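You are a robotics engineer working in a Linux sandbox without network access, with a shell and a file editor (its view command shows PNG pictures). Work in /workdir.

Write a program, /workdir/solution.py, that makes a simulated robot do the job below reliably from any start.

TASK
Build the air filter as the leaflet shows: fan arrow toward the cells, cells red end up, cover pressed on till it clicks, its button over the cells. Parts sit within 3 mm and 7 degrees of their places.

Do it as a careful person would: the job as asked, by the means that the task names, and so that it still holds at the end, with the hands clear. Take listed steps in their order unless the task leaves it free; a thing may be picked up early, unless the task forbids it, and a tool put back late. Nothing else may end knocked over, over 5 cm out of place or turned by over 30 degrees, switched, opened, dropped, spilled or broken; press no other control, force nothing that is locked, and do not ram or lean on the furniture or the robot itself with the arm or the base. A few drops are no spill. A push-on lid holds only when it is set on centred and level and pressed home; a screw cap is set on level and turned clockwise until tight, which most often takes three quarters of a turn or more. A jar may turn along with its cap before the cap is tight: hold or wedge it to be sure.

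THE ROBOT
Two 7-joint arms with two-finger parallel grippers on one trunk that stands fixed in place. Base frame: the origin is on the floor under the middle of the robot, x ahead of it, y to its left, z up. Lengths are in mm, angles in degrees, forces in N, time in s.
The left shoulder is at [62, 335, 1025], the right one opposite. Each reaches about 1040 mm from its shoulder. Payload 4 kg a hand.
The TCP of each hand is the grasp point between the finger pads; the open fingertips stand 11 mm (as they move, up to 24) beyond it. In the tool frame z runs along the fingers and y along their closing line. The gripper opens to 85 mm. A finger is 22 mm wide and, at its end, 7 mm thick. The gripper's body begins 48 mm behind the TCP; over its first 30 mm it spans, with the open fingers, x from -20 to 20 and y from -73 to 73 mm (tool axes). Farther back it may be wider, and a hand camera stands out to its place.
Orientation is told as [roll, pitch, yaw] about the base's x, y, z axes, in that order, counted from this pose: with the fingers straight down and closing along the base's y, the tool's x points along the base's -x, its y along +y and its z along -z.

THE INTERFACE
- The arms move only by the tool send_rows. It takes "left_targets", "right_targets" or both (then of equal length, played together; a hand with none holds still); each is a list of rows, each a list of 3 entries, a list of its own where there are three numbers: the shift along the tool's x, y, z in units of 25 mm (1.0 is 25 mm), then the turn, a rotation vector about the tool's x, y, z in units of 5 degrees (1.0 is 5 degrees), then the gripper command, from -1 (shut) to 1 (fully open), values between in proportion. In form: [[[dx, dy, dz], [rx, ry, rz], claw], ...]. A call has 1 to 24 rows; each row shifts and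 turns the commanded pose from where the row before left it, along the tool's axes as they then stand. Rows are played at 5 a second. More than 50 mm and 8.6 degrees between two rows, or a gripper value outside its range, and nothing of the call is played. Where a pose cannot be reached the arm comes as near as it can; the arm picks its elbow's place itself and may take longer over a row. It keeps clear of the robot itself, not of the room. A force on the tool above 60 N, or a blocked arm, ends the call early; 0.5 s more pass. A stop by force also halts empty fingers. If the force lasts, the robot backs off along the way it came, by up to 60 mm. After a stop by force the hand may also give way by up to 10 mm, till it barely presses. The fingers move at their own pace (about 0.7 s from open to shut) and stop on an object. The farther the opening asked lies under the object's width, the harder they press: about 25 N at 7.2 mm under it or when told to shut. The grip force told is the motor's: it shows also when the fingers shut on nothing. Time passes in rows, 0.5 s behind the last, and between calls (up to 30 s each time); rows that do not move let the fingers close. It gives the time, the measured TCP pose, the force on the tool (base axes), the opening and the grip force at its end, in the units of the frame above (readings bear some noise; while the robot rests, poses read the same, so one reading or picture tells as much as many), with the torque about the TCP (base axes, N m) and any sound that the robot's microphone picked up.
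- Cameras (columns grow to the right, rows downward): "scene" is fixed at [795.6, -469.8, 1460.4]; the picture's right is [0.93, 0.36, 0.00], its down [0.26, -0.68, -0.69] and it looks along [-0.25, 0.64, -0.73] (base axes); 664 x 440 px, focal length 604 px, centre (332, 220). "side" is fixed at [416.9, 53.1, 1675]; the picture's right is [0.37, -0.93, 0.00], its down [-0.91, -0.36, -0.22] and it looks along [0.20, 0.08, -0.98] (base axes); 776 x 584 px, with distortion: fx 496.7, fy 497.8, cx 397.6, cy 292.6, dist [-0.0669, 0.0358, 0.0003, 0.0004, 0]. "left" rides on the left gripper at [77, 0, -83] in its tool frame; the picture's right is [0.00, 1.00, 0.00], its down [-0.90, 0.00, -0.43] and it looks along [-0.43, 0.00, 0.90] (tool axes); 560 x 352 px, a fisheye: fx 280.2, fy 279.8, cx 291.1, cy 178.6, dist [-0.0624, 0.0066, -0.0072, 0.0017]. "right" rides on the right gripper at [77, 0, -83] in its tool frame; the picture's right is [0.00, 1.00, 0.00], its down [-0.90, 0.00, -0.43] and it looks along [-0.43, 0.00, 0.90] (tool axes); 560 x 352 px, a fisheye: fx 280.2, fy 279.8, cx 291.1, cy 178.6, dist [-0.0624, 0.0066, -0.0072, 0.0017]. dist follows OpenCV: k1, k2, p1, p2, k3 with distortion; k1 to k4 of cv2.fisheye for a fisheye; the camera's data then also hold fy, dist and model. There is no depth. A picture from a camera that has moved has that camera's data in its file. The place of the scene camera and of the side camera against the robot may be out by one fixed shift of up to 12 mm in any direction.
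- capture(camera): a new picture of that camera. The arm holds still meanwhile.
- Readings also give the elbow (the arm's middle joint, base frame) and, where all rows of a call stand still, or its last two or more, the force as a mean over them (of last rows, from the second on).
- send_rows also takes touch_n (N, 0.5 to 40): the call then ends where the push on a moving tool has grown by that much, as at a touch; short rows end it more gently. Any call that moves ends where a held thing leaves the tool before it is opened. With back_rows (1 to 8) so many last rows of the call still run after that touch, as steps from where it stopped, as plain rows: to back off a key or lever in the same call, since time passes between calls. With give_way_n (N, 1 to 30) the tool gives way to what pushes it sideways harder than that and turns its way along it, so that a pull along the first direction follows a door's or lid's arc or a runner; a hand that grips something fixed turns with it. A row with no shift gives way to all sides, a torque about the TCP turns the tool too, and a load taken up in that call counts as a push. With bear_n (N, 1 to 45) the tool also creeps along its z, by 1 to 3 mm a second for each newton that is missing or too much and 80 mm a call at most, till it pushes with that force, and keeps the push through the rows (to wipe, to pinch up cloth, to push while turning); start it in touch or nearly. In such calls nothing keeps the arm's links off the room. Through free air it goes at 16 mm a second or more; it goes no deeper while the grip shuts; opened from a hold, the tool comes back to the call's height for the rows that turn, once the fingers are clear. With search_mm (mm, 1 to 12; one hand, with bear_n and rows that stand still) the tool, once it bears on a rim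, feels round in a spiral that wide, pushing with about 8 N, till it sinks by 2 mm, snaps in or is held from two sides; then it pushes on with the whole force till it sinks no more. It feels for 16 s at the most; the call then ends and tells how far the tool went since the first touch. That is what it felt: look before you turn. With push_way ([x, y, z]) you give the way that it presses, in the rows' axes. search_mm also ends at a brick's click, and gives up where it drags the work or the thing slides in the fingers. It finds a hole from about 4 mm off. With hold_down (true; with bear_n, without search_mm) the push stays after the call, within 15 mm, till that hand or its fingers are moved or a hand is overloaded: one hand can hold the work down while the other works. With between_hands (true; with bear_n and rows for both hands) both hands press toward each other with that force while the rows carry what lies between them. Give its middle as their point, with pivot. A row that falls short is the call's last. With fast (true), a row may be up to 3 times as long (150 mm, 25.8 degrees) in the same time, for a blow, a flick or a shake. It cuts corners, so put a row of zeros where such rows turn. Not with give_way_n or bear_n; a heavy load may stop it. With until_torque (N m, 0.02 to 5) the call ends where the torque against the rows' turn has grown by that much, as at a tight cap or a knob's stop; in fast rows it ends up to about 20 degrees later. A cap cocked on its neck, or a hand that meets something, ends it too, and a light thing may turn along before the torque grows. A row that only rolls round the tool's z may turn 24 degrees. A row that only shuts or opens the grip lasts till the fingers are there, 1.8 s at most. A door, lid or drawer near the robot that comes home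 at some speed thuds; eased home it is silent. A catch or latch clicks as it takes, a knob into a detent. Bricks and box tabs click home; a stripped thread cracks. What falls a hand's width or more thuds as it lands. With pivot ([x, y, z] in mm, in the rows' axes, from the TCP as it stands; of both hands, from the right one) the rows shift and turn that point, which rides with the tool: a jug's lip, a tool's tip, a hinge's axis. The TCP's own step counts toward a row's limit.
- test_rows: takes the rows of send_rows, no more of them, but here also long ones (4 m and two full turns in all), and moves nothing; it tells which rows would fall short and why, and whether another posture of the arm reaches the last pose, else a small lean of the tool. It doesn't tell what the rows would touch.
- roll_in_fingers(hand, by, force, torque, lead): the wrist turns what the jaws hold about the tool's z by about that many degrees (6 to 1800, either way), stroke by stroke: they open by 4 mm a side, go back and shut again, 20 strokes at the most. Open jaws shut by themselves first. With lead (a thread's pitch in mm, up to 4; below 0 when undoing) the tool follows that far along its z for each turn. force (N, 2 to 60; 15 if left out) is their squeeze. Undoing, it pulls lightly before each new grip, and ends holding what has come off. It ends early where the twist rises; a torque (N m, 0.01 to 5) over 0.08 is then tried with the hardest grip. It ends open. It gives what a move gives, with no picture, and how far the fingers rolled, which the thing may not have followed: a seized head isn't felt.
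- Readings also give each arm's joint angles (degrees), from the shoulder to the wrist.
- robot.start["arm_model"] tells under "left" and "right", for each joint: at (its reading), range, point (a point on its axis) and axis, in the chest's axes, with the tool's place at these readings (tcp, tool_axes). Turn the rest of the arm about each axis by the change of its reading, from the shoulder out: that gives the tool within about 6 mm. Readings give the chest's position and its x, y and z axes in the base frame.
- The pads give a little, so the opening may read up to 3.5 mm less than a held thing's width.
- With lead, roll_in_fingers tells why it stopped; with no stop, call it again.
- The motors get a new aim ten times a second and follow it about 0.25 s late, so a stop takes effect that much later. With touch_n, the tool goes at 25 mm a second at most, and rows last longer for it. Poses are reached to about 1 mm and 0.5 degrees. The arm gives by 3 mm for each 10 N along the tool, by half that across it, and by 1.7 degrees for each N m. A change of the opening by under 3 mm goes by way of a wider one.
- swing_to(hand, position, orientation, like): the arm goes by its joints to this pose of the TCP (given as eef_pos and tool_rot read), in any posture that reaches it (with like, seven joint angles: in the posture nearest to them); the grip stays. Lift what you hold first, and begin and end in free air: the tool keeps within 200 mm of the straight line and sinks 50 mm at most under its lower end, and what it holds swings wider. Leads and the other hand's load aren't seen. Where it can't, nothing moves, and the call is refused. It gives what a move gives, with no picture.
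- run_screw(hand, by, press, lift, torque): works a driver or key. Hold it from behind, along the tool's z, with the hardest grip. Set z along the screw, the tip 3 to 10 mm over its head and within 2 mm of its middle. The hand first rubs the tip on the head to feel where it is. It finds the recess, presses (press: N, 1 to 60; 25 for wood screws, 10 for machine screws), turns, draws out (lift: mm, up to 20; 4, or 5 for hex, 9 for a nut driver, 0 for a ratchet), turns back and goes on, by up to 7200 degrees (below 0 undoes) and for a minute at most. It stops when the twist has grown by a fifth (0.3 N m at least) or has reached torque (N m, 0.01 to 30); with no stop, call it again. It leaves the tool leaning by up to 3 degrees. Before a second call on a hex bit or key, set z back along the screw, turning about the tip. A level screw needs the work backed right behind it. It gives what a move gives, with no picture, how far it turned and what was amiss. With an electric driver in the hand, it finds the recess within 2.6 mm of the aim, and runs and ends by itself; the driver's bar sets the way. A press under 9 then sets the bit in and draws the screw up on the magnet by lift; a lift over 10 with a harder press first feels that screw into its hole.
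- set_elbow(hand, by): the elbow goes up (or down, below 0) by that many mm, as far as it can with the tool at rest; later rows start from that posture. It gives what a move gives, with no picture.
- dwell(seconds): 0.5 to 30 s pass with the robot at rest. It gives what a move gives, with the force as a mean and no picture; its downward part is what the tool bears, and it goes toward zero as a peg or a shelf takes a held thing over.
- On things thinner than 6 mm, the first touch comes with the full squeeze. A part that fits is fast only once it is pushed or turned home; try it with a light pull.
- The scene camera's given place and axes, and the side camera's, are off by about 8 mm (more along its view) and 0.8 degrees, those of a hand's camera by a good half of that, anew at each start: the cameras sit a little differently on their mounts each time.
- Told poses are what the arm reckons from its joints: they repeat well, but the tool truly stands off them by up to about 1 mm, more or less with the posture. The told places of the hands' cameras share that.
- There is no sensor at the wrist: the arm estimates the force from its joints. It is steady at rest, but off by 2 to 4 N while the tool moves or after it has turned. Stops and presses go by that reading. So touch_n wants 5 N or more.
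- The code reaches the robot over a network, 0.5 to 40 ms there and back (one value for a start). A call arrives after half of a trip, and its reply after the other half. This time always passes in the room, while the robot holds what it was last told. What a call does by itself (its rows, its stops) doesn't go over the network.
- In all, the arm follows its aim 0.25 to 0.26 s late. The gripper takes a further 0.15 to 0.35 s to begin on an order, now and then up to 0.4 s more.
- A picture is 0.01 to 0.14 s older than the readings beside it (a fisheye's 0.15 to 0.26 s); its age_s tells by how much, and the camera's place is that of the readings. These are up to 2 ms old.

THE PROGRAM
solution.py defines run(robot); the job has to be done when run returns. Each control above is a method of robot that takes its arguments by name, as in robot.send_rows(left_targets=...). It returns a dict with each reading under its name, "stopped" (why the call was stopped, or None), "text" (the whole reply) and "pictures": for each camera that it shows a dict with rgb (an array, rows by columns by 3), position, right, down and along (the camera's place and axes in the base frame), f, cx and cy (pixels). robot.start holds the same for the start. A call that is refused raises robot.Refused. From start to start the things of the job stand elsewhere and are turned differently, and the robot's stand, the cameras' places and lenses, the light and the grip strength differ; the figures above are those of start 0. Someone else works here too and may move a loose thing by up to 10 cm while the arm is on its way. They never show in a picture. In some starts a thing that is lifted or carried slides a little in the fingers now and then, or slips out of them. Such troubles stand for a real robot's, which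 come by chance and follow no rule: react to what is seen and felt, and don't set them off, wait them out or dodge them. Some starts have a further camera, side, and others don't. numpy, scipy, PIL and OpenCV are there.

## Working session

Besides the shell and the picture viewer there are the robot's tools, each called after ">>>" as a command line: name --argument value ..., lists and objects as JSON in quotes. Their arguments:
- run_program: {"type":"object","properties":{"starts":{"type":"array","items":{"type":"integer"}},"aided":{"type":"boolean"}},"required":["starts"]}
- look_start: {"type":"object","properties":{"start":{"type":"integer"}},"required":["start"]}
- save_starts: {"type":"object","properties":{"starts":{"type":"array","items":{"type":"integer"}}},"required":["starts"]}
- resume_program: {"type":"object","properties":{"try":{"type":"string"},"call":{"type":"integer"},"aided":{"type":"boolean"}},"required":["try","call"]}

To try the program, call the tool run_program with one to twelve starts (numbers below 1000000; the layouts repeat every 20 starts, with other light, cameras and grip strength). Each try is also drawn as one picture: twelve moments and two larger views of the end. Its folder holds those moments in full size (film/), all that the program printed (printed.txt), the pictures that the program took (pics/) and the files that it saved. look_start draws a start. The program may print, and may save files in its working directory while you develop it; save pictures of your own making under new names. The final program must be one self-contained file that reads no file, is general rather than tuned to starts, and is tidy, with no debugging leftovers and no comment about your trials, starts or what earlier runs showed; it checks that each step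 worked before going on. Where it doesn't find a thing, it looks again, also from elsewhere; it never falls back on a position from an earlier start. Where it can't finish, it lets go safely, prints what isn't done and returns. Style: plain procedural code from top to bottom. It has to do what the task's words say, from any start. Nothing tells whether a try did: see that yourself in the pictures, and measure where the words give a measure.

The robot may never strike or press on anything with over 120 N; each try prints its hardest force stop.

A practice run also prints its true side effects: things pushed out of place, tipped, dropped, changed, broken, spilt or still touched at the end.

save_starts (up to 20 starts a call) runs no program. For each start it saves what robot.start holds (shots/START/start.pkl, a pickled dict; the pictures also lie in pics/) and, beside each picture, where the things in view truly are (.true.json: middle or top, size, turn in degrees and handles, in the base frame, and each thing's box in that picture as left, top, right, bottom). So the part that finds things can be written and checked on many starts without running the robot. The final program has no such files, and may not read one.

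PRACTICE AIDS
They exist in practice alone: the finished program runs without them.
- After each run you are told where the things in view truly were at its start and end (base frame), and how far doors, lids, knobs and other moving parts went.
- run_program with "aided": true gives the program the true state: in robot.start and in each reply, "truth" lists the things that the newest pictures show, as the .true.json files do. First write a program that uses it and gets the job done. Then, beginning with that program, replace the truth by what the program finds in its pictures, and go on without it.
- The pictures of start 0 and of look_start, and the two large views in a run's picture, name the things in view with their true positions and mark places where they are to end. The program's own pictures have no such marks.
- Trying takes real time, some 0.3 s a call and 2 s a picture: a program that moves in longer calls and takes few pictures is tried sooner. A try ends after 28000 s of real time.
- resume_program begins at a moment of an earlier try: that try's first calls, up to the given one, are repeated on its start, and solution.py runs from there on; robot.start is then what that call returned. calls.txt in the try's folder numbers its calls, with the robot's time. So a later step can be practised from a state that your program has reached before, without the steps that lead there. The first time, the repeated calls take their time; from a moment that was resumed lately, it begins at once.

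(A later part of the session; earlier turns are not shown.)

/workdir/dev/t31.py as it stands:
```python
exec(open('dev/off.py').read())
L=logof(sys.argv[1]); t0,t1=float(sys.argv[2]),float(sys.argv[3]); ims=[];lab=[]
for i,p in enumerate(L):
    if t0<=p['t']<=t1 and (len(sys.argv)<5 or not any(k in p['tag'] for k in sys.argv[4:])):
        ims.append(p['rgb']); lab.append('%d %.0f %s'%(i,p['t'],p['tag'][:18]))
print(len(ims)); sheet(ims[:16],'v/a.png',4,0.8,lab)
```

>>> run_program --starts '[1,2,5,7,8,11]' --aided true

```text
start 1: the program ran to its end; ended at 800 s after 387 calls; force stops 0; side effects: none; picture: runs/013_start1/film.png
truly, at the start (base frame, mm): filter housing middle [525.0, 183.0, 743.0], turned 114.0 degrees; dust filter middle [578.0, -112.0, 750.0], turned 170.0 degrees; carbon block middle [710.0, 121.0, 750.0], turned -124.0 degrees; carbon block middle [382.0, 144.0, 750.0], turned -125.0 degrees; filter fan middle [749.0, -66.0, 750.0], turned 57.0 degrees; battery cell middle [562.0, 39.0, 748.0], turned -12.0 degrees; battery cell middle [681.0, -131.0, 748.0], turned -119.0 degrees; filter cover middle [440.0, 23.0, 745.0], turned 132.0 degrees; air filter leaflet middle [820.0, 282.0, 863.0], turned -36.0 degrees
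truly, at the end (base frame, mm): filter housing middle [525.0, 181.0, 743.0], turned 113.0 degrees; dust filter middle [547.0, 129.0, 754.0], turned 113.0 degrees; carbon block middle [540.0, 148.0, 754.0], turned 113.0 degrees; carbon block middle [530.0, 169.0, 754.0], turned -67.0 degrees; filter fan middle [522.0, 189.0, 754.0], turned 113.0 degrees; battery cell middle [514.0, 209.0, 752.0], turned -76.0 degrees; battery cell middle [504.0, 229.0, 752.0], turned -144.0 degrees; filter cover middle [525.0, 181.0, 764.0], turned 113.0 degrees
264 DROP fan
267 LOST [-36.  11.]
300 RELOCATE fan True 0.7 [530.62 146.59 794.37] [ 0. -0.  1.] ASLANT err [ 0.6 -0.4  0.4] tilt 0
300 plan fan ('left', ('tip', 0), 2, 1)
392 DROP cell
395 LOST [-10.  -8.]
422 RELOCATE cell True 0.69 [536.62 175.09 792.48] [-0.  0.  1.] ASLANT err [-0.4 -0.9  0.5] tilt 0
422 plan cell ('left', ('tip', 0), 2, 0)
524 DROP cell
526 LOST [3. 5.]
559 RELOCATE cell True 0.59 [517.09 185.96 792.86] [0. 0. 1.] ASLANT err [ 0.1 -0.   0.9] tilt 0
559 plan cell ('left', ('tip', 0), 2, 0)
641 pick cover False 85.2 0.0
660 DROP cover
663 LOST [16. -8.]
679 RELOCATE cover True 0.64 [603.19 256.23 746.09] [ 0. -0. -1.]  err [ 0.2 -0.8  1.1] tilt 180
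679 plan cover ('left', ('tip', 90), 128, 40)
693 pick cover False 85.2 0.1
693 plan cover ('left', ('tip', 90), 128, 40)
730 plan cover ('left', ('tip', 90), 138, 30)
The air filter is built.

start 2: the program ran to its end; ended at 1041 s after 502 calls; force stops 0; side effects: none; picture: runs/013_start2/film.png
truly, at the start (base frame, mm): filter housing middle [623.0, -60.0, 743.0], turned 141.0 degrees; dust filter middle [385.0, -32.0, 750.0], turned -127.0 degrees; carbon block middle [671.0, 7.0, 750.0], turned -169.0 degrees; carbon block middle [612.0, 181.0, 750.0], turned 143.0 degrees; filter fan middle [432.0, 47.0, 750.0], turned -43.0 degrees; battery cell middle [544.0, -99.0, 748.0], turned 8.0 degrees; battery cell middle [677.0, -183.0, 748.0], turned -40.0 degrees; filter cover middle [563.0, 74.0, 745.0], turned 31.0 degrees; air filter leaflet middle [791.0, 251.0, 863.0], turned -47.0 degrees; yellow cloth middle [776.0, -316.0, 747.0], its own corners [[727.0, -315.0, 731.0], [801.0, -371.0, 731.0], [856.0, -329.0, 731.0], [749.0, -194.0, 731.0]], 27% lying open
truly, at the end (base frame, mm): filter housing middle [625.0, -59.0, 743.0], turned 142.0 degrees; dust filter middle [669.0, -94.0, 754.0], turned 142.0 degrees; carbon block middle [654.0, -81.0, 754.0], turned -38.0 degrees; carbon block middle [635.0, -67.0, 754.0], turned -38.0 degrees; filter fan middle [618.0, -54.0, 754.0], turned 142.0 degrees; battery cell middle [601.0, -41.0, 752.0], turned -171.0 degrees; battery cell middle [583.0, -27.0, 752.0], turned 107.0 degrees; filter cover middle [625.0, -59.0, 764.0], turned 142.0 degrees
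179 DROP carbon block
181 LOST [-7.  9.]
209 RELOCATE carbon block True 0.68 [622.65 -47.72 764.93] [-1.  -0.1 -0. ] ASLANT err [ 0.7 -0.7  0.9] tilt 83
209 plan carbon block ('right', ('tip', 90), 180, 31)
316 DROP carbon block
317 LOST [-24.   6.]
351 RELOCATE carbon block True 0.69 [605.33 -48.06 764.47] [-1.  -0.  -0.1] ASLANT err [ 0.3 -0.1  0.5] tilt 91
351 plan carbon block ('left', ('tip', -90), 124, 45)
457 DROP fan
460 LOST [13. 13.]
490 RELOCATE fan True 0.68 [617.1  -53.14 763.84] [-0.2  0.7  0.7] ASLANT err [ 0.1 -0.1 -0.2] tilt 46
490 plan fan ('left', ('tip', 90), 109, 18)
610 DROP cell
612 LOST [10. -6.]
646 RELOCATE cell True 0.62 [620.09 -47.67 792.65] [0. 0. 1.] ASLANT err [0.1 0.3 0.7] tilt 0
646 plan cell ('left', ('tip', 0), 2, 0)
755 DROP cell
757 LOST [-21.  12.]
784 RELOCATE cell True 0.71 [632.11 -82.95 793.22] [-0.  0.  1.] ASLANT err [0.1 0.1 1.2] tilt 0
784 plan cell ('right', ('tip', 0), 2, 0)
894 DROP cover
896 LOST [ 10. -19.]
913 RELOCATE cover True 0.72 [701.04   6.39 745.92] [ 0. -0. -1.]  err [ 0.  -0.6  0.9] tilt 180
913 plan cover ('right', ('tip', -90), 127, 40)
951 plan cover ('right', ('tip', 90), 129, 40)
960 pick cover False 85.2 0.0
960 plan cover ('right', ('tip', 90), 129, 40)
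The air filter is built.

start 5: the program ran to its end; ended at 858 s after 391 calls; force stops 0; side effects: none; picture: runs/013_start5/film.png
truly, at the start (base frame, mm): filter housing middle [635.0, 33.0, 743.0], turned 136.0 degrees; dust filter middle [610.0, -53.0, 750.0], turned 137.0 degrees; carbon block middle [631.0, 159.0, 750.0], turned 36.0 degrees; carbon block middle [519.0, -69.0, 750.0], turned 91.0 degrees; filter fan middle [501.0, -155.0, 750.0], turned 170.0 degrees; battery cell middle [520.0, 36.0, 748.0], turned -73.0 degrees; battery cell middle [556.0, -141.0, 748.0], turned 156.0 degrees; filter cover middle [511.0, 153.0, 745.0], turned -130.0 degrees; air filter leaflet middle [779.0, 264.0, 863.0], turned -53.0 degrees; yellow cloth middle [775.0, -317.0, 747.0], its own corners [[727.0, -315.0, 731.0], [801.0, -371.0, 731.0], [856.0, -329.0, 731.0], [749.0, -194.0, 731.0]], 27% lying open
truly, at the end (base frame, mm): filter housing middle [635.0, 35.0, 743.0], turned 137.0 degrees; dust filter middle [676.0, -3.0, 754.0], turned -43.0 degrees; carbon block middle [645.0, 27.0, 754.0], turned 137.0 degrees; carbon block middle [662.0, 11.0, 754.0], turned 137.0 degrees; filter fan middle [516.0, -60.0, 750.0], turned 120.0 degrees; battery cell middle [520.0, 36.0, 748.0], turned -73.0 degrees; battery cell middle [556.0, -141.0, 748.0], turned 156.0 degrees; filter cover middle [511.0, 153.0, 745.0], turned -130.0 degrees
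203 DROP carbon block
206 LOST [-45.   5.]
232 RELOCATE carbon block True 0.63 [638.48  32.79 754.55] [ 0. -0.  1.] ASLANT err [-0.5 -0.2  0.6] tilt 90
232 plan carbon block ('left', ('tip', 0), 6, 1)
326 DROP carbon block
327 LOST [-6. 15.]
354 RELOCATE carbon block True 0.62 [641.72  29.18 763.98] [ 0.1 -0.7 -0.7] ASLANT err [-0.3  0.2 -0. ] tilt 45
354 plan carbon block ('left', ('tip', -90), 169, 9)
450 DROP fan
451 LOST [12. 17.]
472 RELOCATE fan True 0.62 [579.16  -7.31 737.57] [-1.  0.  0.]  err [ 0.2 -0.3  0.6] tilt 90
472 plan fan ('right', ('tip', -90), 130, 50)
531 pick fan False 85.2 0.1
531 plan fan ('left', ('tip', 90), 140, 30)
546 pick fan False 85.2 0.0
546 plan fan ('left', ('tip', 90), 140, 30)
574 plan fan ('left', ('tip', -90), 135, 40)
584 pick fan False 85.2 0.1
584 plan fan ('left', ('tip', -90), 135, 40)
623 pick fan False 85.2 0.0
623 plan fan ('left', ('tip', 90), 127, 40)
636 pick fan False 85.2 0.1
636 plan fan ('left', ('tip', 90), 128, 40)
682 pick fan False 85.2 0.1
682 plan fan ('left', ('tip', 90), 128, 40)
744 pick fan False 85.2 0.1
744 plan fan ('left', ('tip', 90), 128, 40)
761 pick fan False 85.2 0.0
761 plan fan ('left', ('tip', 90), 128, 40)
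802 pick fan False 85.2 0.1
802 plan fan ('left', ('tip', 90), 128, 40)
Not fitted: fan, cell, cell, cover

start 7: the program ran to its end; ended at 1084 s after 504 calls; force stops 0; side effects: none; picture: runs/013_start7/film.png
truly, at the start (base frame, mm): filter housing middle [541.0, -80.0, 743.0], turned -118.0 degrees; dust filter middle [520.0, 144.0, 750.0], turned -130.0 degrees; carbon block middle [619.0, 152.0, 750.0], turned -147.0 degrees; carbon block middle [674.0, -165.0, 750.0], turned 95.0 degrees; filter fan middle [656.0, 96.0, 750.0], turned -15.0 degrees; battery cell middle [612.0, -132.0, 748.0], turned 104.0 degrees; battery cell middle [725.0, -314.0, 748.0], turned 66.0 degrees; filter cover middle [722.0, -8.0, 745.0], turned 177.0 degrees; air filter leaflet middle [824.0, 227.0, 863.0], turned -50.0 degrees; yellow cloth middle [811.0, -352.0, 747.0], its own corners [[762.0, -351.0, 731.0], [836.0, -407.0, 731.0], [891.0, -364.0, 731.0], [784.0, -229.0, 731.0]], 27% lying open
truly, at the end (base frame, mm): filter housing middle [543.0, -80.0, 743.0], turned -119.0 degrees; dust filter middle [570.0, -31.0, 754.0], turned -119.0 degrees; carbon block middle [549.0, -69.0, 754.0], turned 61.0 degrees; carbon block middle [561.0, -48.0, 754.0], turned 61.0 degrees; filter fan middle [539.0, -88.0, 754.0], turned -119.0 degrees; battery cell middle [518.0, -126.0, 752.0], turned 149.0 degrees; battery cell middle [528.0, -106.0, 752.0], turned -165.0 degrees; filter cover middle [543.0, -80.0, 764.0], turned -118.0 degrees
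300 DROP carbon block
302 LOST [ 22. -11.]
323 RELOCATE carbon block True 0.67 [ 581.87 -144.69  750.73] [0. 0. 1.]  err [-0.1  0.3  0.7] tilt 180
394 DROP fan
397 LOST [-2. -0.]
431 RELOCATE fan True 0.68 [ 530.1  -102.2   760.34] [-1. -0. -0.] ASLANT err [0.1 0.8 1.3] tilt 90
431 plan fan ('right', ('tip', 0), 63, 1)
476 plan fan ('left', ('tip', 90), 129, 40)
486 pick fan False 84.8 0.1
486 plan fan ('left', ('tip', 90), 129, 40)
526 pick fan False 85.3 0.1
526 plan fan ('right', ('tip', 90), 126, 40)
539 pick fan False 84.8 0.1
539 plan fan ('right', ('tip', 90), 126, 40)
641 DROP cell
643 LOST [37.  5.]
670 RELOCATE cell True 0.64 [ 530.16 -114.35  771.41] [0. 0. 1.] ASLANT err [0.2 0.6 1.4] tilt 0
670 plan cell ('right', ('tip', 0), 5, 0)
766 DROP cell
767 LOST [11.  1.]
793 RELOCATE cell True 0.56 [538.05 -90.41 793.29] [-0. -0.  1.] ASLANT err [0.1 0.6 1.3] tilt 0
793 plan cell ('left', ('tip', 0), 2, 1)
904 DROP cover
906 LOST [  4. -13.]
921 RELOCATE cover True 0.66 [447.2  -24.79 746.23] [ 0.  0. -1.]  err [0.2 0.2 1.2] tilt 180
921 plan cover ('left', ('tip', -90), 137, 30)
940 pick cover False 68.1 0.1
963 RELOCATE cover True 0.7 [489.67  31.78 746.23] [ 0. -0. -1.]  
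963 plan cover ('left', ('tip', -90), 128, 40)
1005 plan cover ('left', ('tip', 90), 128, 40)
The air filter is built.

start 8: the program ran to its end; ended at 1359 s after 583 calls; force stops 0; side effects: none; picture: runs/013_start8/film.png
truly, at the start (base frame, mm): filter housing middle [683.0, 53.0, 743.0], turned 38.0 degrees; dust filter middle [399.0, 22.0, 750.0], turned 155.0 degrees; carbon block middle [346.0, 73.0, 750.0], turned -158.0 degrees; carbon block middle [588.0, -7.0, 750.0], turned 44.0 degrees; filter fan middle [591.0, 132.0, 750.0], turned -165.0 degrees; battery cell middle [538.0, 32.0, 748.0], turned -112.0 degrees; battery cell middle [687.0, -46.0, 748.0], turned 17.0 degrees; filter cover middle [482.0, 126.0, 745.0], turned 51.0 degrees; air filter leaflet middle [822.0, 290.0, 863.0], turned -51.0 degrees
truly, at the end (base frame, mm): filter housing middle [679.0, 66.0, 743.0], turned 30.0 degrees; dust filter middle [630.0, 38.0, 754.0], turned -150.0 degrees; carbon block middle [647.0, 48.0, 754.0], turned -150.0 degrees; carbon block middle [668.0, 60.0, 754.0], turned -150.0 degrees; filter fan middle [687.0, 71.0, 754.0], turned 30.0 degrees; battery cell middle [705.0, 81.0, 752.0], turned 106.0 degrees; battery cell middle [728.0, 87.0, 760.0], turned 37.0 degrees; filter cover middle [482.0, 126.0, 745.0], turned 51.0 degrees
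.4  2.6] tilt 81
357 plan carbon block ('right', ('tip', 0), 84, 27)
386 LOST [-34. -14.]
386 pick carbon block False 48.0 0.0
419 RELOCATE carbon block True 0.55 [670.07  39.24 758.49] [ 1.   0.1 -0.2] ASLANT err [ 0.1 -0.8  1.5] tilt 82
419 plan carbon block ('right', ('tip', 0), 107, 14)
452 LOST [-24. -12.]
452 pick carbon block False 48.0 0.1
485 RELOCATE carbon block True 0.57 [668.82  40.11 753.7 ] [ 1.  -0.1 -0.1] ASLANT err [ 0.8 -1.9 -3.3] tilt 82
485 plan carbon block ('right', ('tip', 90), 202, 32)
507 confirm carbon block False 0.57 391 err [ 0.8 -1.9 -3.3] tilt 82
507 pick carbon block False 85.1 0.1
540 RELOCATE carbon block True 0.58 [668.16  41.46 758.09] [ 1.   0.1 -0.2] ASLANT err [ 0.2 -0.5  1.1] tilt 82
540 plan carbon block ('right', ('tip', 0), 115, 18)
574 LOST [-20.  -8.]
574 pick carbon block False 48.4 0.1
607 RELOCATE carbon block True 0.57 [666.05  44.05 758.14] [ 1.  -0.3 -0.1] ASLANT err [0.  0.  1.1] tilt 82
607 plan carbon block ('right', ('tip', -90), 211, 35)
637 LOST [-34.  -7.]
637 pick carbon block False 48.4 0.0
669 RELOCATE carbon block True 0.57 [663.9   46.41 758.31] [ 1.  -0.3 -0.1] ASLANT err [-0.1 -0.6  1.3] tilt 82
669 plan carbon block ('left', ('tip', -90), 216, 44)
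701 LOST [-38.  -5.]
701 pick carbon block False 48.0 0.1
730 RELOCATE carbon block True 0.55 [665.01  47.94 769.03] [0.6 0.8 0.1] ASLANT err [ 3.  -2.1 12. ] tilt 83
730 plan carbon block ('right', ('tip', 90), 169, 48)
752 confirm carbon block False 0.55 477 err [ 3.  -2.1 12. ] tilt 83
752 pick carbon block False 85.1 0.1
788 RELOCATE carbon block True 0.75 [662.03  49.67 757.13] [-0.8  0.1 -0.5] ASLANT err [ 0.  -0.3  0.1] tilt 83
788 plan carbon block ('left', ('tip', 90), 194, 10)
901 DROP carbon block
904 LOST [-51. -15.]
933 RELOCATE carbon block True 0.73 [637.53  21.32 794.04] [ 0. -0.  1.] ASLANT err [ 0.5 -0.7  0. ] tilt 0
933 plan carbon block ('left', ('tip', 0), 2, 0)
1031 DROP fan
1034 LOST [47.  7.]
1064 RELOCATE fan True 0.59 [703.53  71.17 762.76] [-1.   0.1  0. ] ASLANT err [ 0.5 -0.8  0.8] tilt 87
1064 plan fan ('right', ('tip', 90), 212, 27)
1130 pick fan False 85.1 0.0
1188 DROP cell
1190 LOST [ 26. -10.]
1220 RELOCATE cell True 0.68 [706.92  69.95 770.11] [ 0. -0.  1.] ASLANT err [-0.1 -0.   0.1] tilt 0
1220 plan cell ('left', ('tip', 0), 18, 6)
1317 DROP cell
1319 LOST [44. 18.]
1346 RELOCATE cell True 0.73 [727.85  86.69 760.44] [0.8 0.2 0.5] ASLANT err [-0.2 -0.3  0.4] tilt 61
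1346 plan cell None
Not fitted: cell, cover

start 11: the program ran to its end; ended at 1464 s after 665 calls; force stops 0; side effects: filter cover on the floor; picture: runs/013_start11/film.png
truly, at the start (base frame, mm): filter housing middle [648.0, 196.0, 743.0], turned 133.0 degrees; dust filter middle [611.0, 70.0, 750.0], turned -45.0 degrees; carbon block middle [746.0, -47.0, 750.0], turned -107.0 degrees; carbon block middle [410.0, 51.0, 750.0], turned 18.0 degrees; filter fan middle [556.0, -84.0, 750.0], turned -8.0 degrees; battery cell middle [686.0, 25.0, 748.0], turned 47.0 degrees; battery cell middle [704.0, -139.0, 748.0], turned 154.0 degrees; filter cover middle [527.0, 116.0, 745.0], turned 4.0 degrees; air filter leaflet middle [851.0, 351.0, 863.0], turned -44.0 degrees
truly, at the end (base frame, mm): filter housing middle [647.0, 196.0, 743.0], turned 133.0 degrees; dust filter middle [686.0, 155.0, 754.0], turned -46.0 degrees; carbon block middle [655.0, 187.0, 754.0], turned 133.0 degrees; carbon block middle [672.0, 170.0, 754.0], turned -46.0 degrees; filter fan middle [641.0, 202.0, 754.0], turned 134.0 degrees; battery cell middle [626.0, 218.0, 752.0], turned 4.0 degrees; battery cell middle [610.0, 235.0, 752.0], turned -32.0 degrees; filter cover middle [410.0, -175.0, 15.0], turned -25.0 degrees
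.59 [588.47 194.2  736.64] [-1.  -0.1  0. ] ASLANT err [ -1.5  -0.8 -13.4] tilt 47
376 plan carbon block ('left', ('tip', 90), 222, 29)
389 confirm carbon block False 0.59 273 err [ -1.5  -0.8 -13.4] tilt 47
389 pick carbon block False 84.9 0.0
419 RELOCATE carbon block True 0.51 [589.78 193.83 740.97] [-1.  0.  0.]  err [-0.2 -1.2 -9. ] tilt 47
419 plan carbon block ('left', ('tip', 90), 164, 30)
471 pick carbon block False 84.9 0.1
471 plan carbon block ('left', ('tip', 90), 130, 40)
576 DROP fan
578 LOST [-27.   4.]
610 RELOCATE fan True 0.63 [666.4  170.48 794.67] [ 0. -0.  1.] ASLANT err [-0.6 -0.5  0.7] tilt 0
610 plan fan ('left', ('tip', 0), 2, 1)
715 DROP cell
717 LOST [-12.   5.]
744 RELOCATE cell True 0.67 [652.71 177.65 793.75] [0. 0. 1.] ASLANT err [-0.3 -0.4  1.7] tilt 0
744 plan cell ('left', ('tip', 0), 2, 0)
830 DROP cell
832 LOST [ 24. -21.]
847 RELOCATE cell True 0.57 [690.97 291.63 739.97] [-1.  0.  0.]  err [-0.  -1.4  1. ] tilt 90
847 plan cell ('left', ('tip', 90), 128, 40)
956 DROP cover
958 LOST [ -4. -16.]
976 RELOCATE cover True 0.55 [727.8  266.41 746.47] [ 0. -0. -1.]  err [-0.2 -1.6  1.5] tilt 180
976 plan cover ('left', ('tip', -90), 127, 40)
985 pick cover False 85.1 0.1
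985 plan cover ('left', ('tip', -90), 127, 40)
1018 plan cover ('left', ('tip', 0), 0, 0)
1051 plan cover ('right', ('tip', -90), 126, 50)
1060 pick cover False 84.9 0.0
1060 plan cover ('left', ('tip', 90), 125, 40)
1074 pick cover False 85.1 0.0
1074 plan cover ('left', ('tip', 90), 125, 40)
1092 LOST [-19. 288.]
1092 pick cover False 39.1 0.1
1129 RELOCATE cover True 0.33 [472.06  23.65 800.88] [ 0.2  1.  -0. ] ASLANT err [ 62.1 198.7 785.9] tilt 180
1129 plan cover ('right', ('tip', -90), 99, 39)
1157 LOST [  7. 238.]
1157 pick cover False 38.9 0.0
1193 RELOCATE cover True 0.22 [403.26  47.81 772.93] [-0.5 -0.7 -0.4] ASLANT err [ -6.7 222.8 757.9] tilt 180
1193 plan cover ('left', ('tip', -90), 76, 27)
1221 LOST [ 59. 266.]
1221 pick cover False 39.1 0.1
1308 SEARCH cover True
1308 RELOCATE cover True 0.28 [ 875.5  -229.95  757.97] [0. 1. 0.]  err [465.5 -54.9 743. ] tilt 180
1308 plan cover ('right', ('tip', -90), 126, 50)
1330 confirm cover False 0.28 736 err [465.5 -54.9 743. ] tilt 180
1330 pick cover False 85.1 0.0
1429 SEARCH cover True
1429 RELOCATE cover True 0.24 [917.08 182.51 757.97] [0. 1. 0.]  err [507.1 357.5 743. ] tilt 180
1429 plan cover ('left', ('tip', 90), 125, 50)
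1458 pick cover False 85.1 0.1
1458 plan cover None
Not fitted: cover
```

```bash
cd /workdir; awk '$1>=450 && $1<=700' runs/013_start5/notes.txt | grep -v "settle\|inhand" | cut -c1-170 | head -90; python dev/t31.py runs/013_start5 470 640
```

```text
450 DROP fan
451 LOST [12. 17.]
451 insert False False
459 PIC 58 load<relocate
464 PIC 59 load<relocate
472 PIC 60 load<relocate
472 RELOCATE fan True 0.62 [579.16  -7.31 737.57] [-1.  0.  0.]  err [ 0.2 -0.3  0.6] tilt 90
472 plan fan ('right', ('tip', -90), 130, 50)
490 PIC 61 pick<install<build
490 confirm fan True 0.73 122 err [-0.6  1.3  0.6] tilt 90
503 PIC 62 pick<install<build
505 pick fan True 39.9 44.5
514 PIC 63 load<set_down
518 lower fan -0.43 [0.0, -1.1, 4.3] False
522 plan fan ('right', False, 10, 0)
531 PIC 64 pick<install<build
531 confirm fan True 0.55 92 err [-0.1  0.2  0.1] tilt 90
531 pick fan False 85.2 0.1
531 plan fan ('left', ('tip', 90), 140, 30)
546 PIC 65 pick<install<build
546 confirm fan True 0.59 81 err [0.  0.1 0.1] tilt 90
546 pick fan False 85.2 0.0
546 plan fan ('left', ('tip', 90), 140, 30)
548 PIC 66 pick<install<build
548 confirm fan True 0.63 79 err [-0.1 -0.5  0.1] tilt 90
556 PIC 67 pick<install<build
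558 pick fan True 14.7 38.0
564 PIC 68 load<set_down
570 lower fan -0.62 [-0.3, -0.4, 4.0] False
574 plan fan ('left', ('tip', -90), 135, 40)
584 PIC 69 pick<install<build
584 confirm fan True 0.67 110 
584 pick fan False 85.2 0.1
584 plan fan ('left', ('tip', -90), 135, 40)
587 PIC 70 pick<install<build
587 confirm fan True 0.59 102 
594 PIC 71 pick<install<build
597 pick fan True 14.7 36.7
601 PIC 72 load<set_down
606 stop stopped in row 9 (left hand): the force on the tool changed by as much as was asked; the commanded pose now li [488.6 -61.  771.3]
606 lower fan -1.11 [-0.9, -0.1, 1.1] False
610 plan fan ('right', False, 9, 0)
623 PIC 73 pick<install<build
623 confirm fan True 0.54 95 err [-0.2  0.4  0.1] tilt 90
623 pick fan False 85.2 0.0
623 plan fan ('left', ('tip', 90), 127, 40)
636 PIC 74 pick<install<build
636 confirm fan True 0.52 105 err [ 0.1 -0.   0.1] tilt 90
636 pick fan False 85.2 0.1
636 plan fan ('left', ('tip', 90), 128, 40)
639 PIC 75 pick<install<build
639 confirm fan True 0.49 108 err [ 0.1 -0.1  0.1] tilt 90
650 PIC 76 pick<install<build
653 pick fan True 14.7 31.2
662 PIC 77 load<set_down
668 stop stopped in row 8 (left hand): the force on the tool changed by as much as was asked; the commanded pose now li [491.2 -73.  765.1]
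668 lower fan 0.31 [-0.5, 0.3, 0.7] False
672 plan fan ('right', False, 9, 0)
682 PIC 78 pick<install<build
682 confirm fan True 0.59 95 err [0.2 0.1 0.1] tilt 180
682 pick fan False 85.2 0.1
682 plan fan ('left', ('tip', 90), 128, 40)
700 PIC 79 pick<install<build
700 confirm fan True 0.52 107 err [ 0.1 -0.3  0.1] tilt 180
16
```

View /workdir/v/a.png

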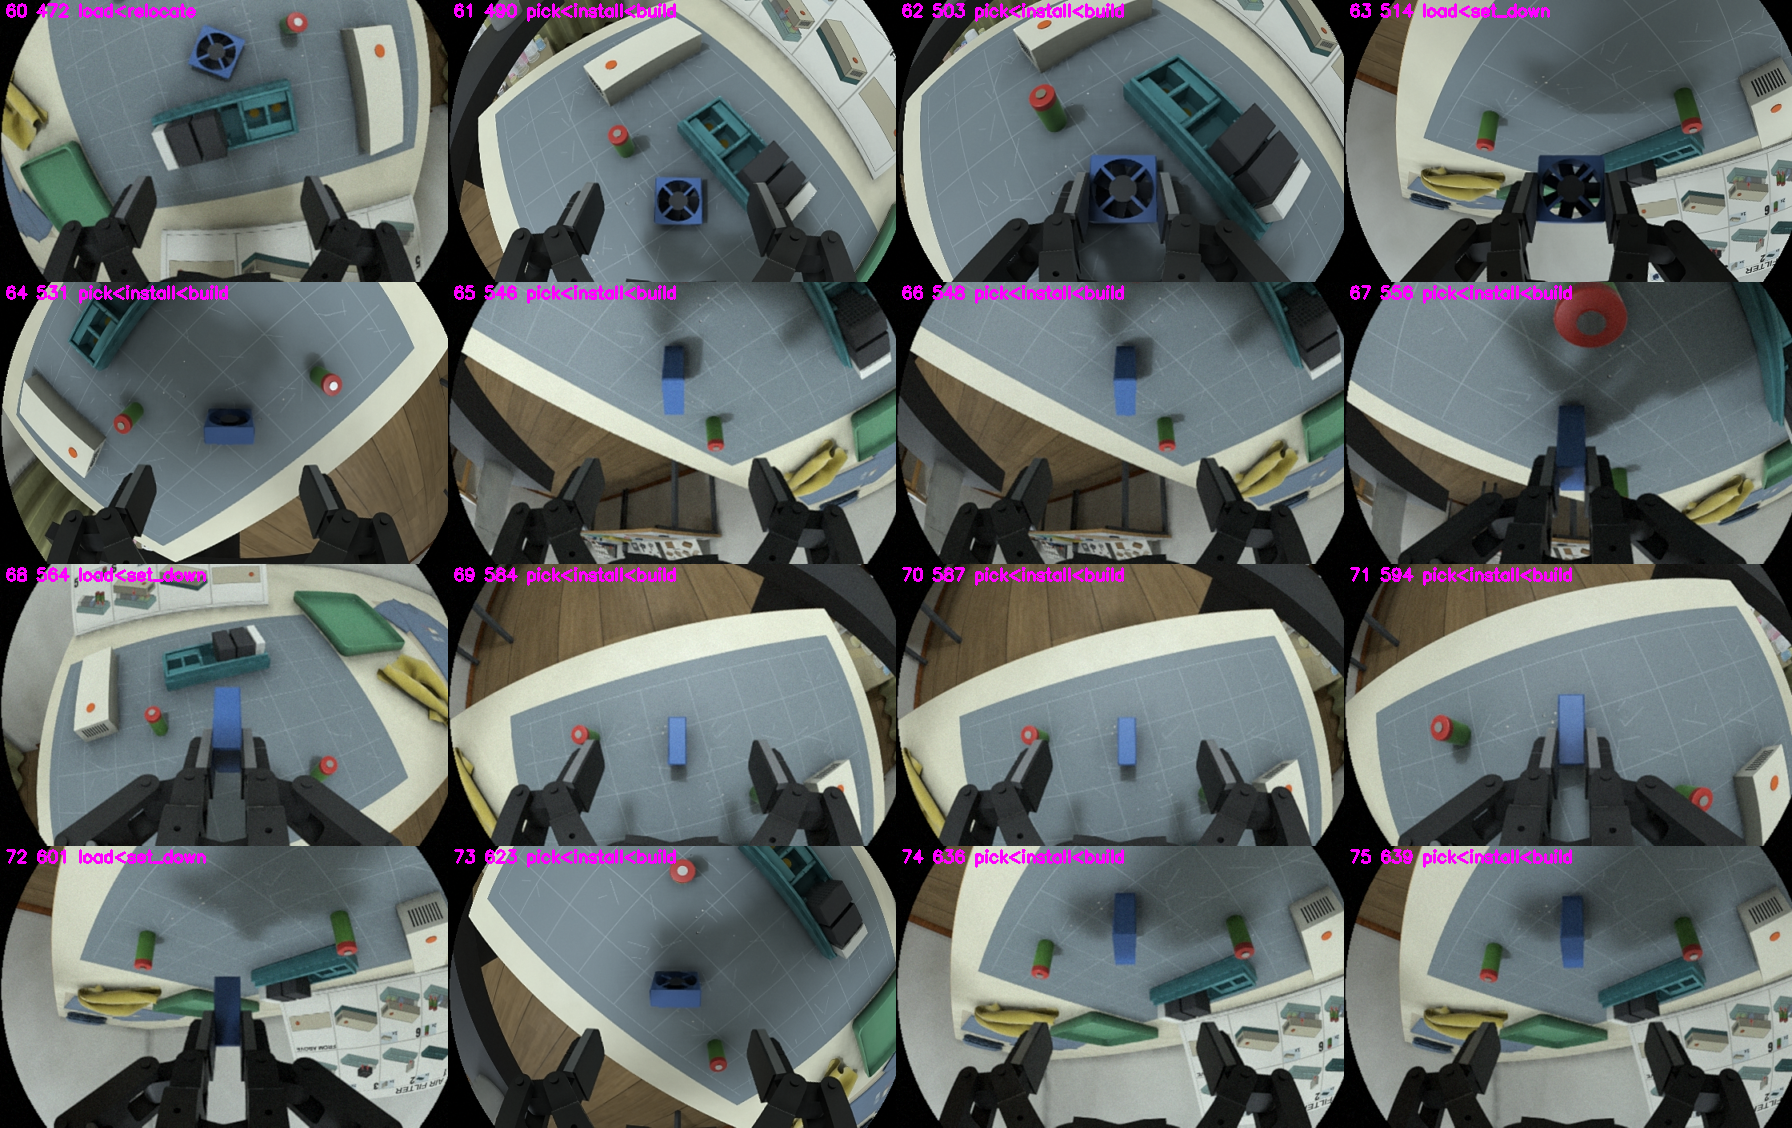

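```bash
cd /workdir; awk '$1>=956 && $1<=1130' runs/013_start11/notes.txt | grep -v "settle" | cut -c1-170 | head -70; python dev/t31.py runs/013_start11 970 1130
```

```text
956 DROP cover
958 LOST [ -4. -16.]
958 insert False False
964 PIC 113 load<relocate
968 PIC 114 load<relocate
976 PIC 115 load<relocate
976 RELOCATE cover True 0.55 [727.8  266.41 746.47] [ 0. -0. -1.]  err [-0.2 -1.6  1.5] tilt 180
976 plan cover ('left', ('tip', -90), 127, 40)
985 PIC 116 pick<install<build
985 confirm cover True 0.67 150 err [-0.5 -0.7  1.5] tilt 180
985 pick cover False 85.1 0.1
985 plan cover ('left', ('tip', -90), 127, 40)
987 PIC 117 pick<install<build
987 confirm cover True 0.66 151 err [-0.1 -0.6  1.5] tilt 180
995 PIC 118 pick<install<build
998 pick cover True 54.1 34.6
1009 PIC 119 load<set_down
1009 inhand [-2.340e+00 -2.000e-02  2.198e+01] 0.47 err [-1.  -0.4  2. ] tilt 90
1014 stop stopped in row 8 (left hand): the force on the tool changed by as much as was asked; the commanded pose now li [504.2 -65.1 813.9]
1014 lower cover 1.09 [1.2, 1.2, 1.6] False
1018 plan cover ('left', ('tip', 0), 0, 0)
1024 PIC 120 pick<install<build
1024 confirm cover True 0.68 96 err [-0.9 -0.8  1.5] tilt 90
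1037 PIC 121 pick<install<build
1039 pick cover True 30.8 34.3
1043 PIC 122 load<set_down
1043 inhand [-0.66 -0.27 72.83] 0.42 err [-0.4 -0.6  1.2] tilt 90
1047 lower cover -0.1 [0.8, 0.2, 3.7] False
1051 plan cover ('right', ('tip', -90), 126, 50)
1060 PIC 123 pick<install<build
1060 confirm cover True 0.35 97 err [-60.   32.1 -41. ] tilt 90
1060 pick cover False 84.9 0.0
1060 plan cover ('left', ('tip', 90), 125, 40)
1074 PIC 124 pick<install<build
1074 confirm cover True 0.39 72 err [-60.3  35.7 -41. ] tilt 90
1074 pick cover False 85.1 0.0
1074 plan cover ('left', ('tip', 90), 125, 40)
1078 PIC 125 pick<install<build
1078 confirm cover True 0.33 74 err [-61.5  37.6 -41. ] tilt 90
1092 LOST [-19. 288.]
1092 pick cover False 39.1 0.1
1102 PIC 126 load<relocate
1107 PIC 127 load<relocate
1115 PIC 128 load<relocate
1124 PIC 129 load<relocate
1129 PIC 130 load<relocate
1129 RELOCATE cover True 0.33 [472.06  23.65 800.88] [ 0.2  1.  -0. ] ASLANT err [ 62.1 198.7 785.9] tilt 180
1129 plan cover ('right', ('tip', -90), 99, 39)
16
```

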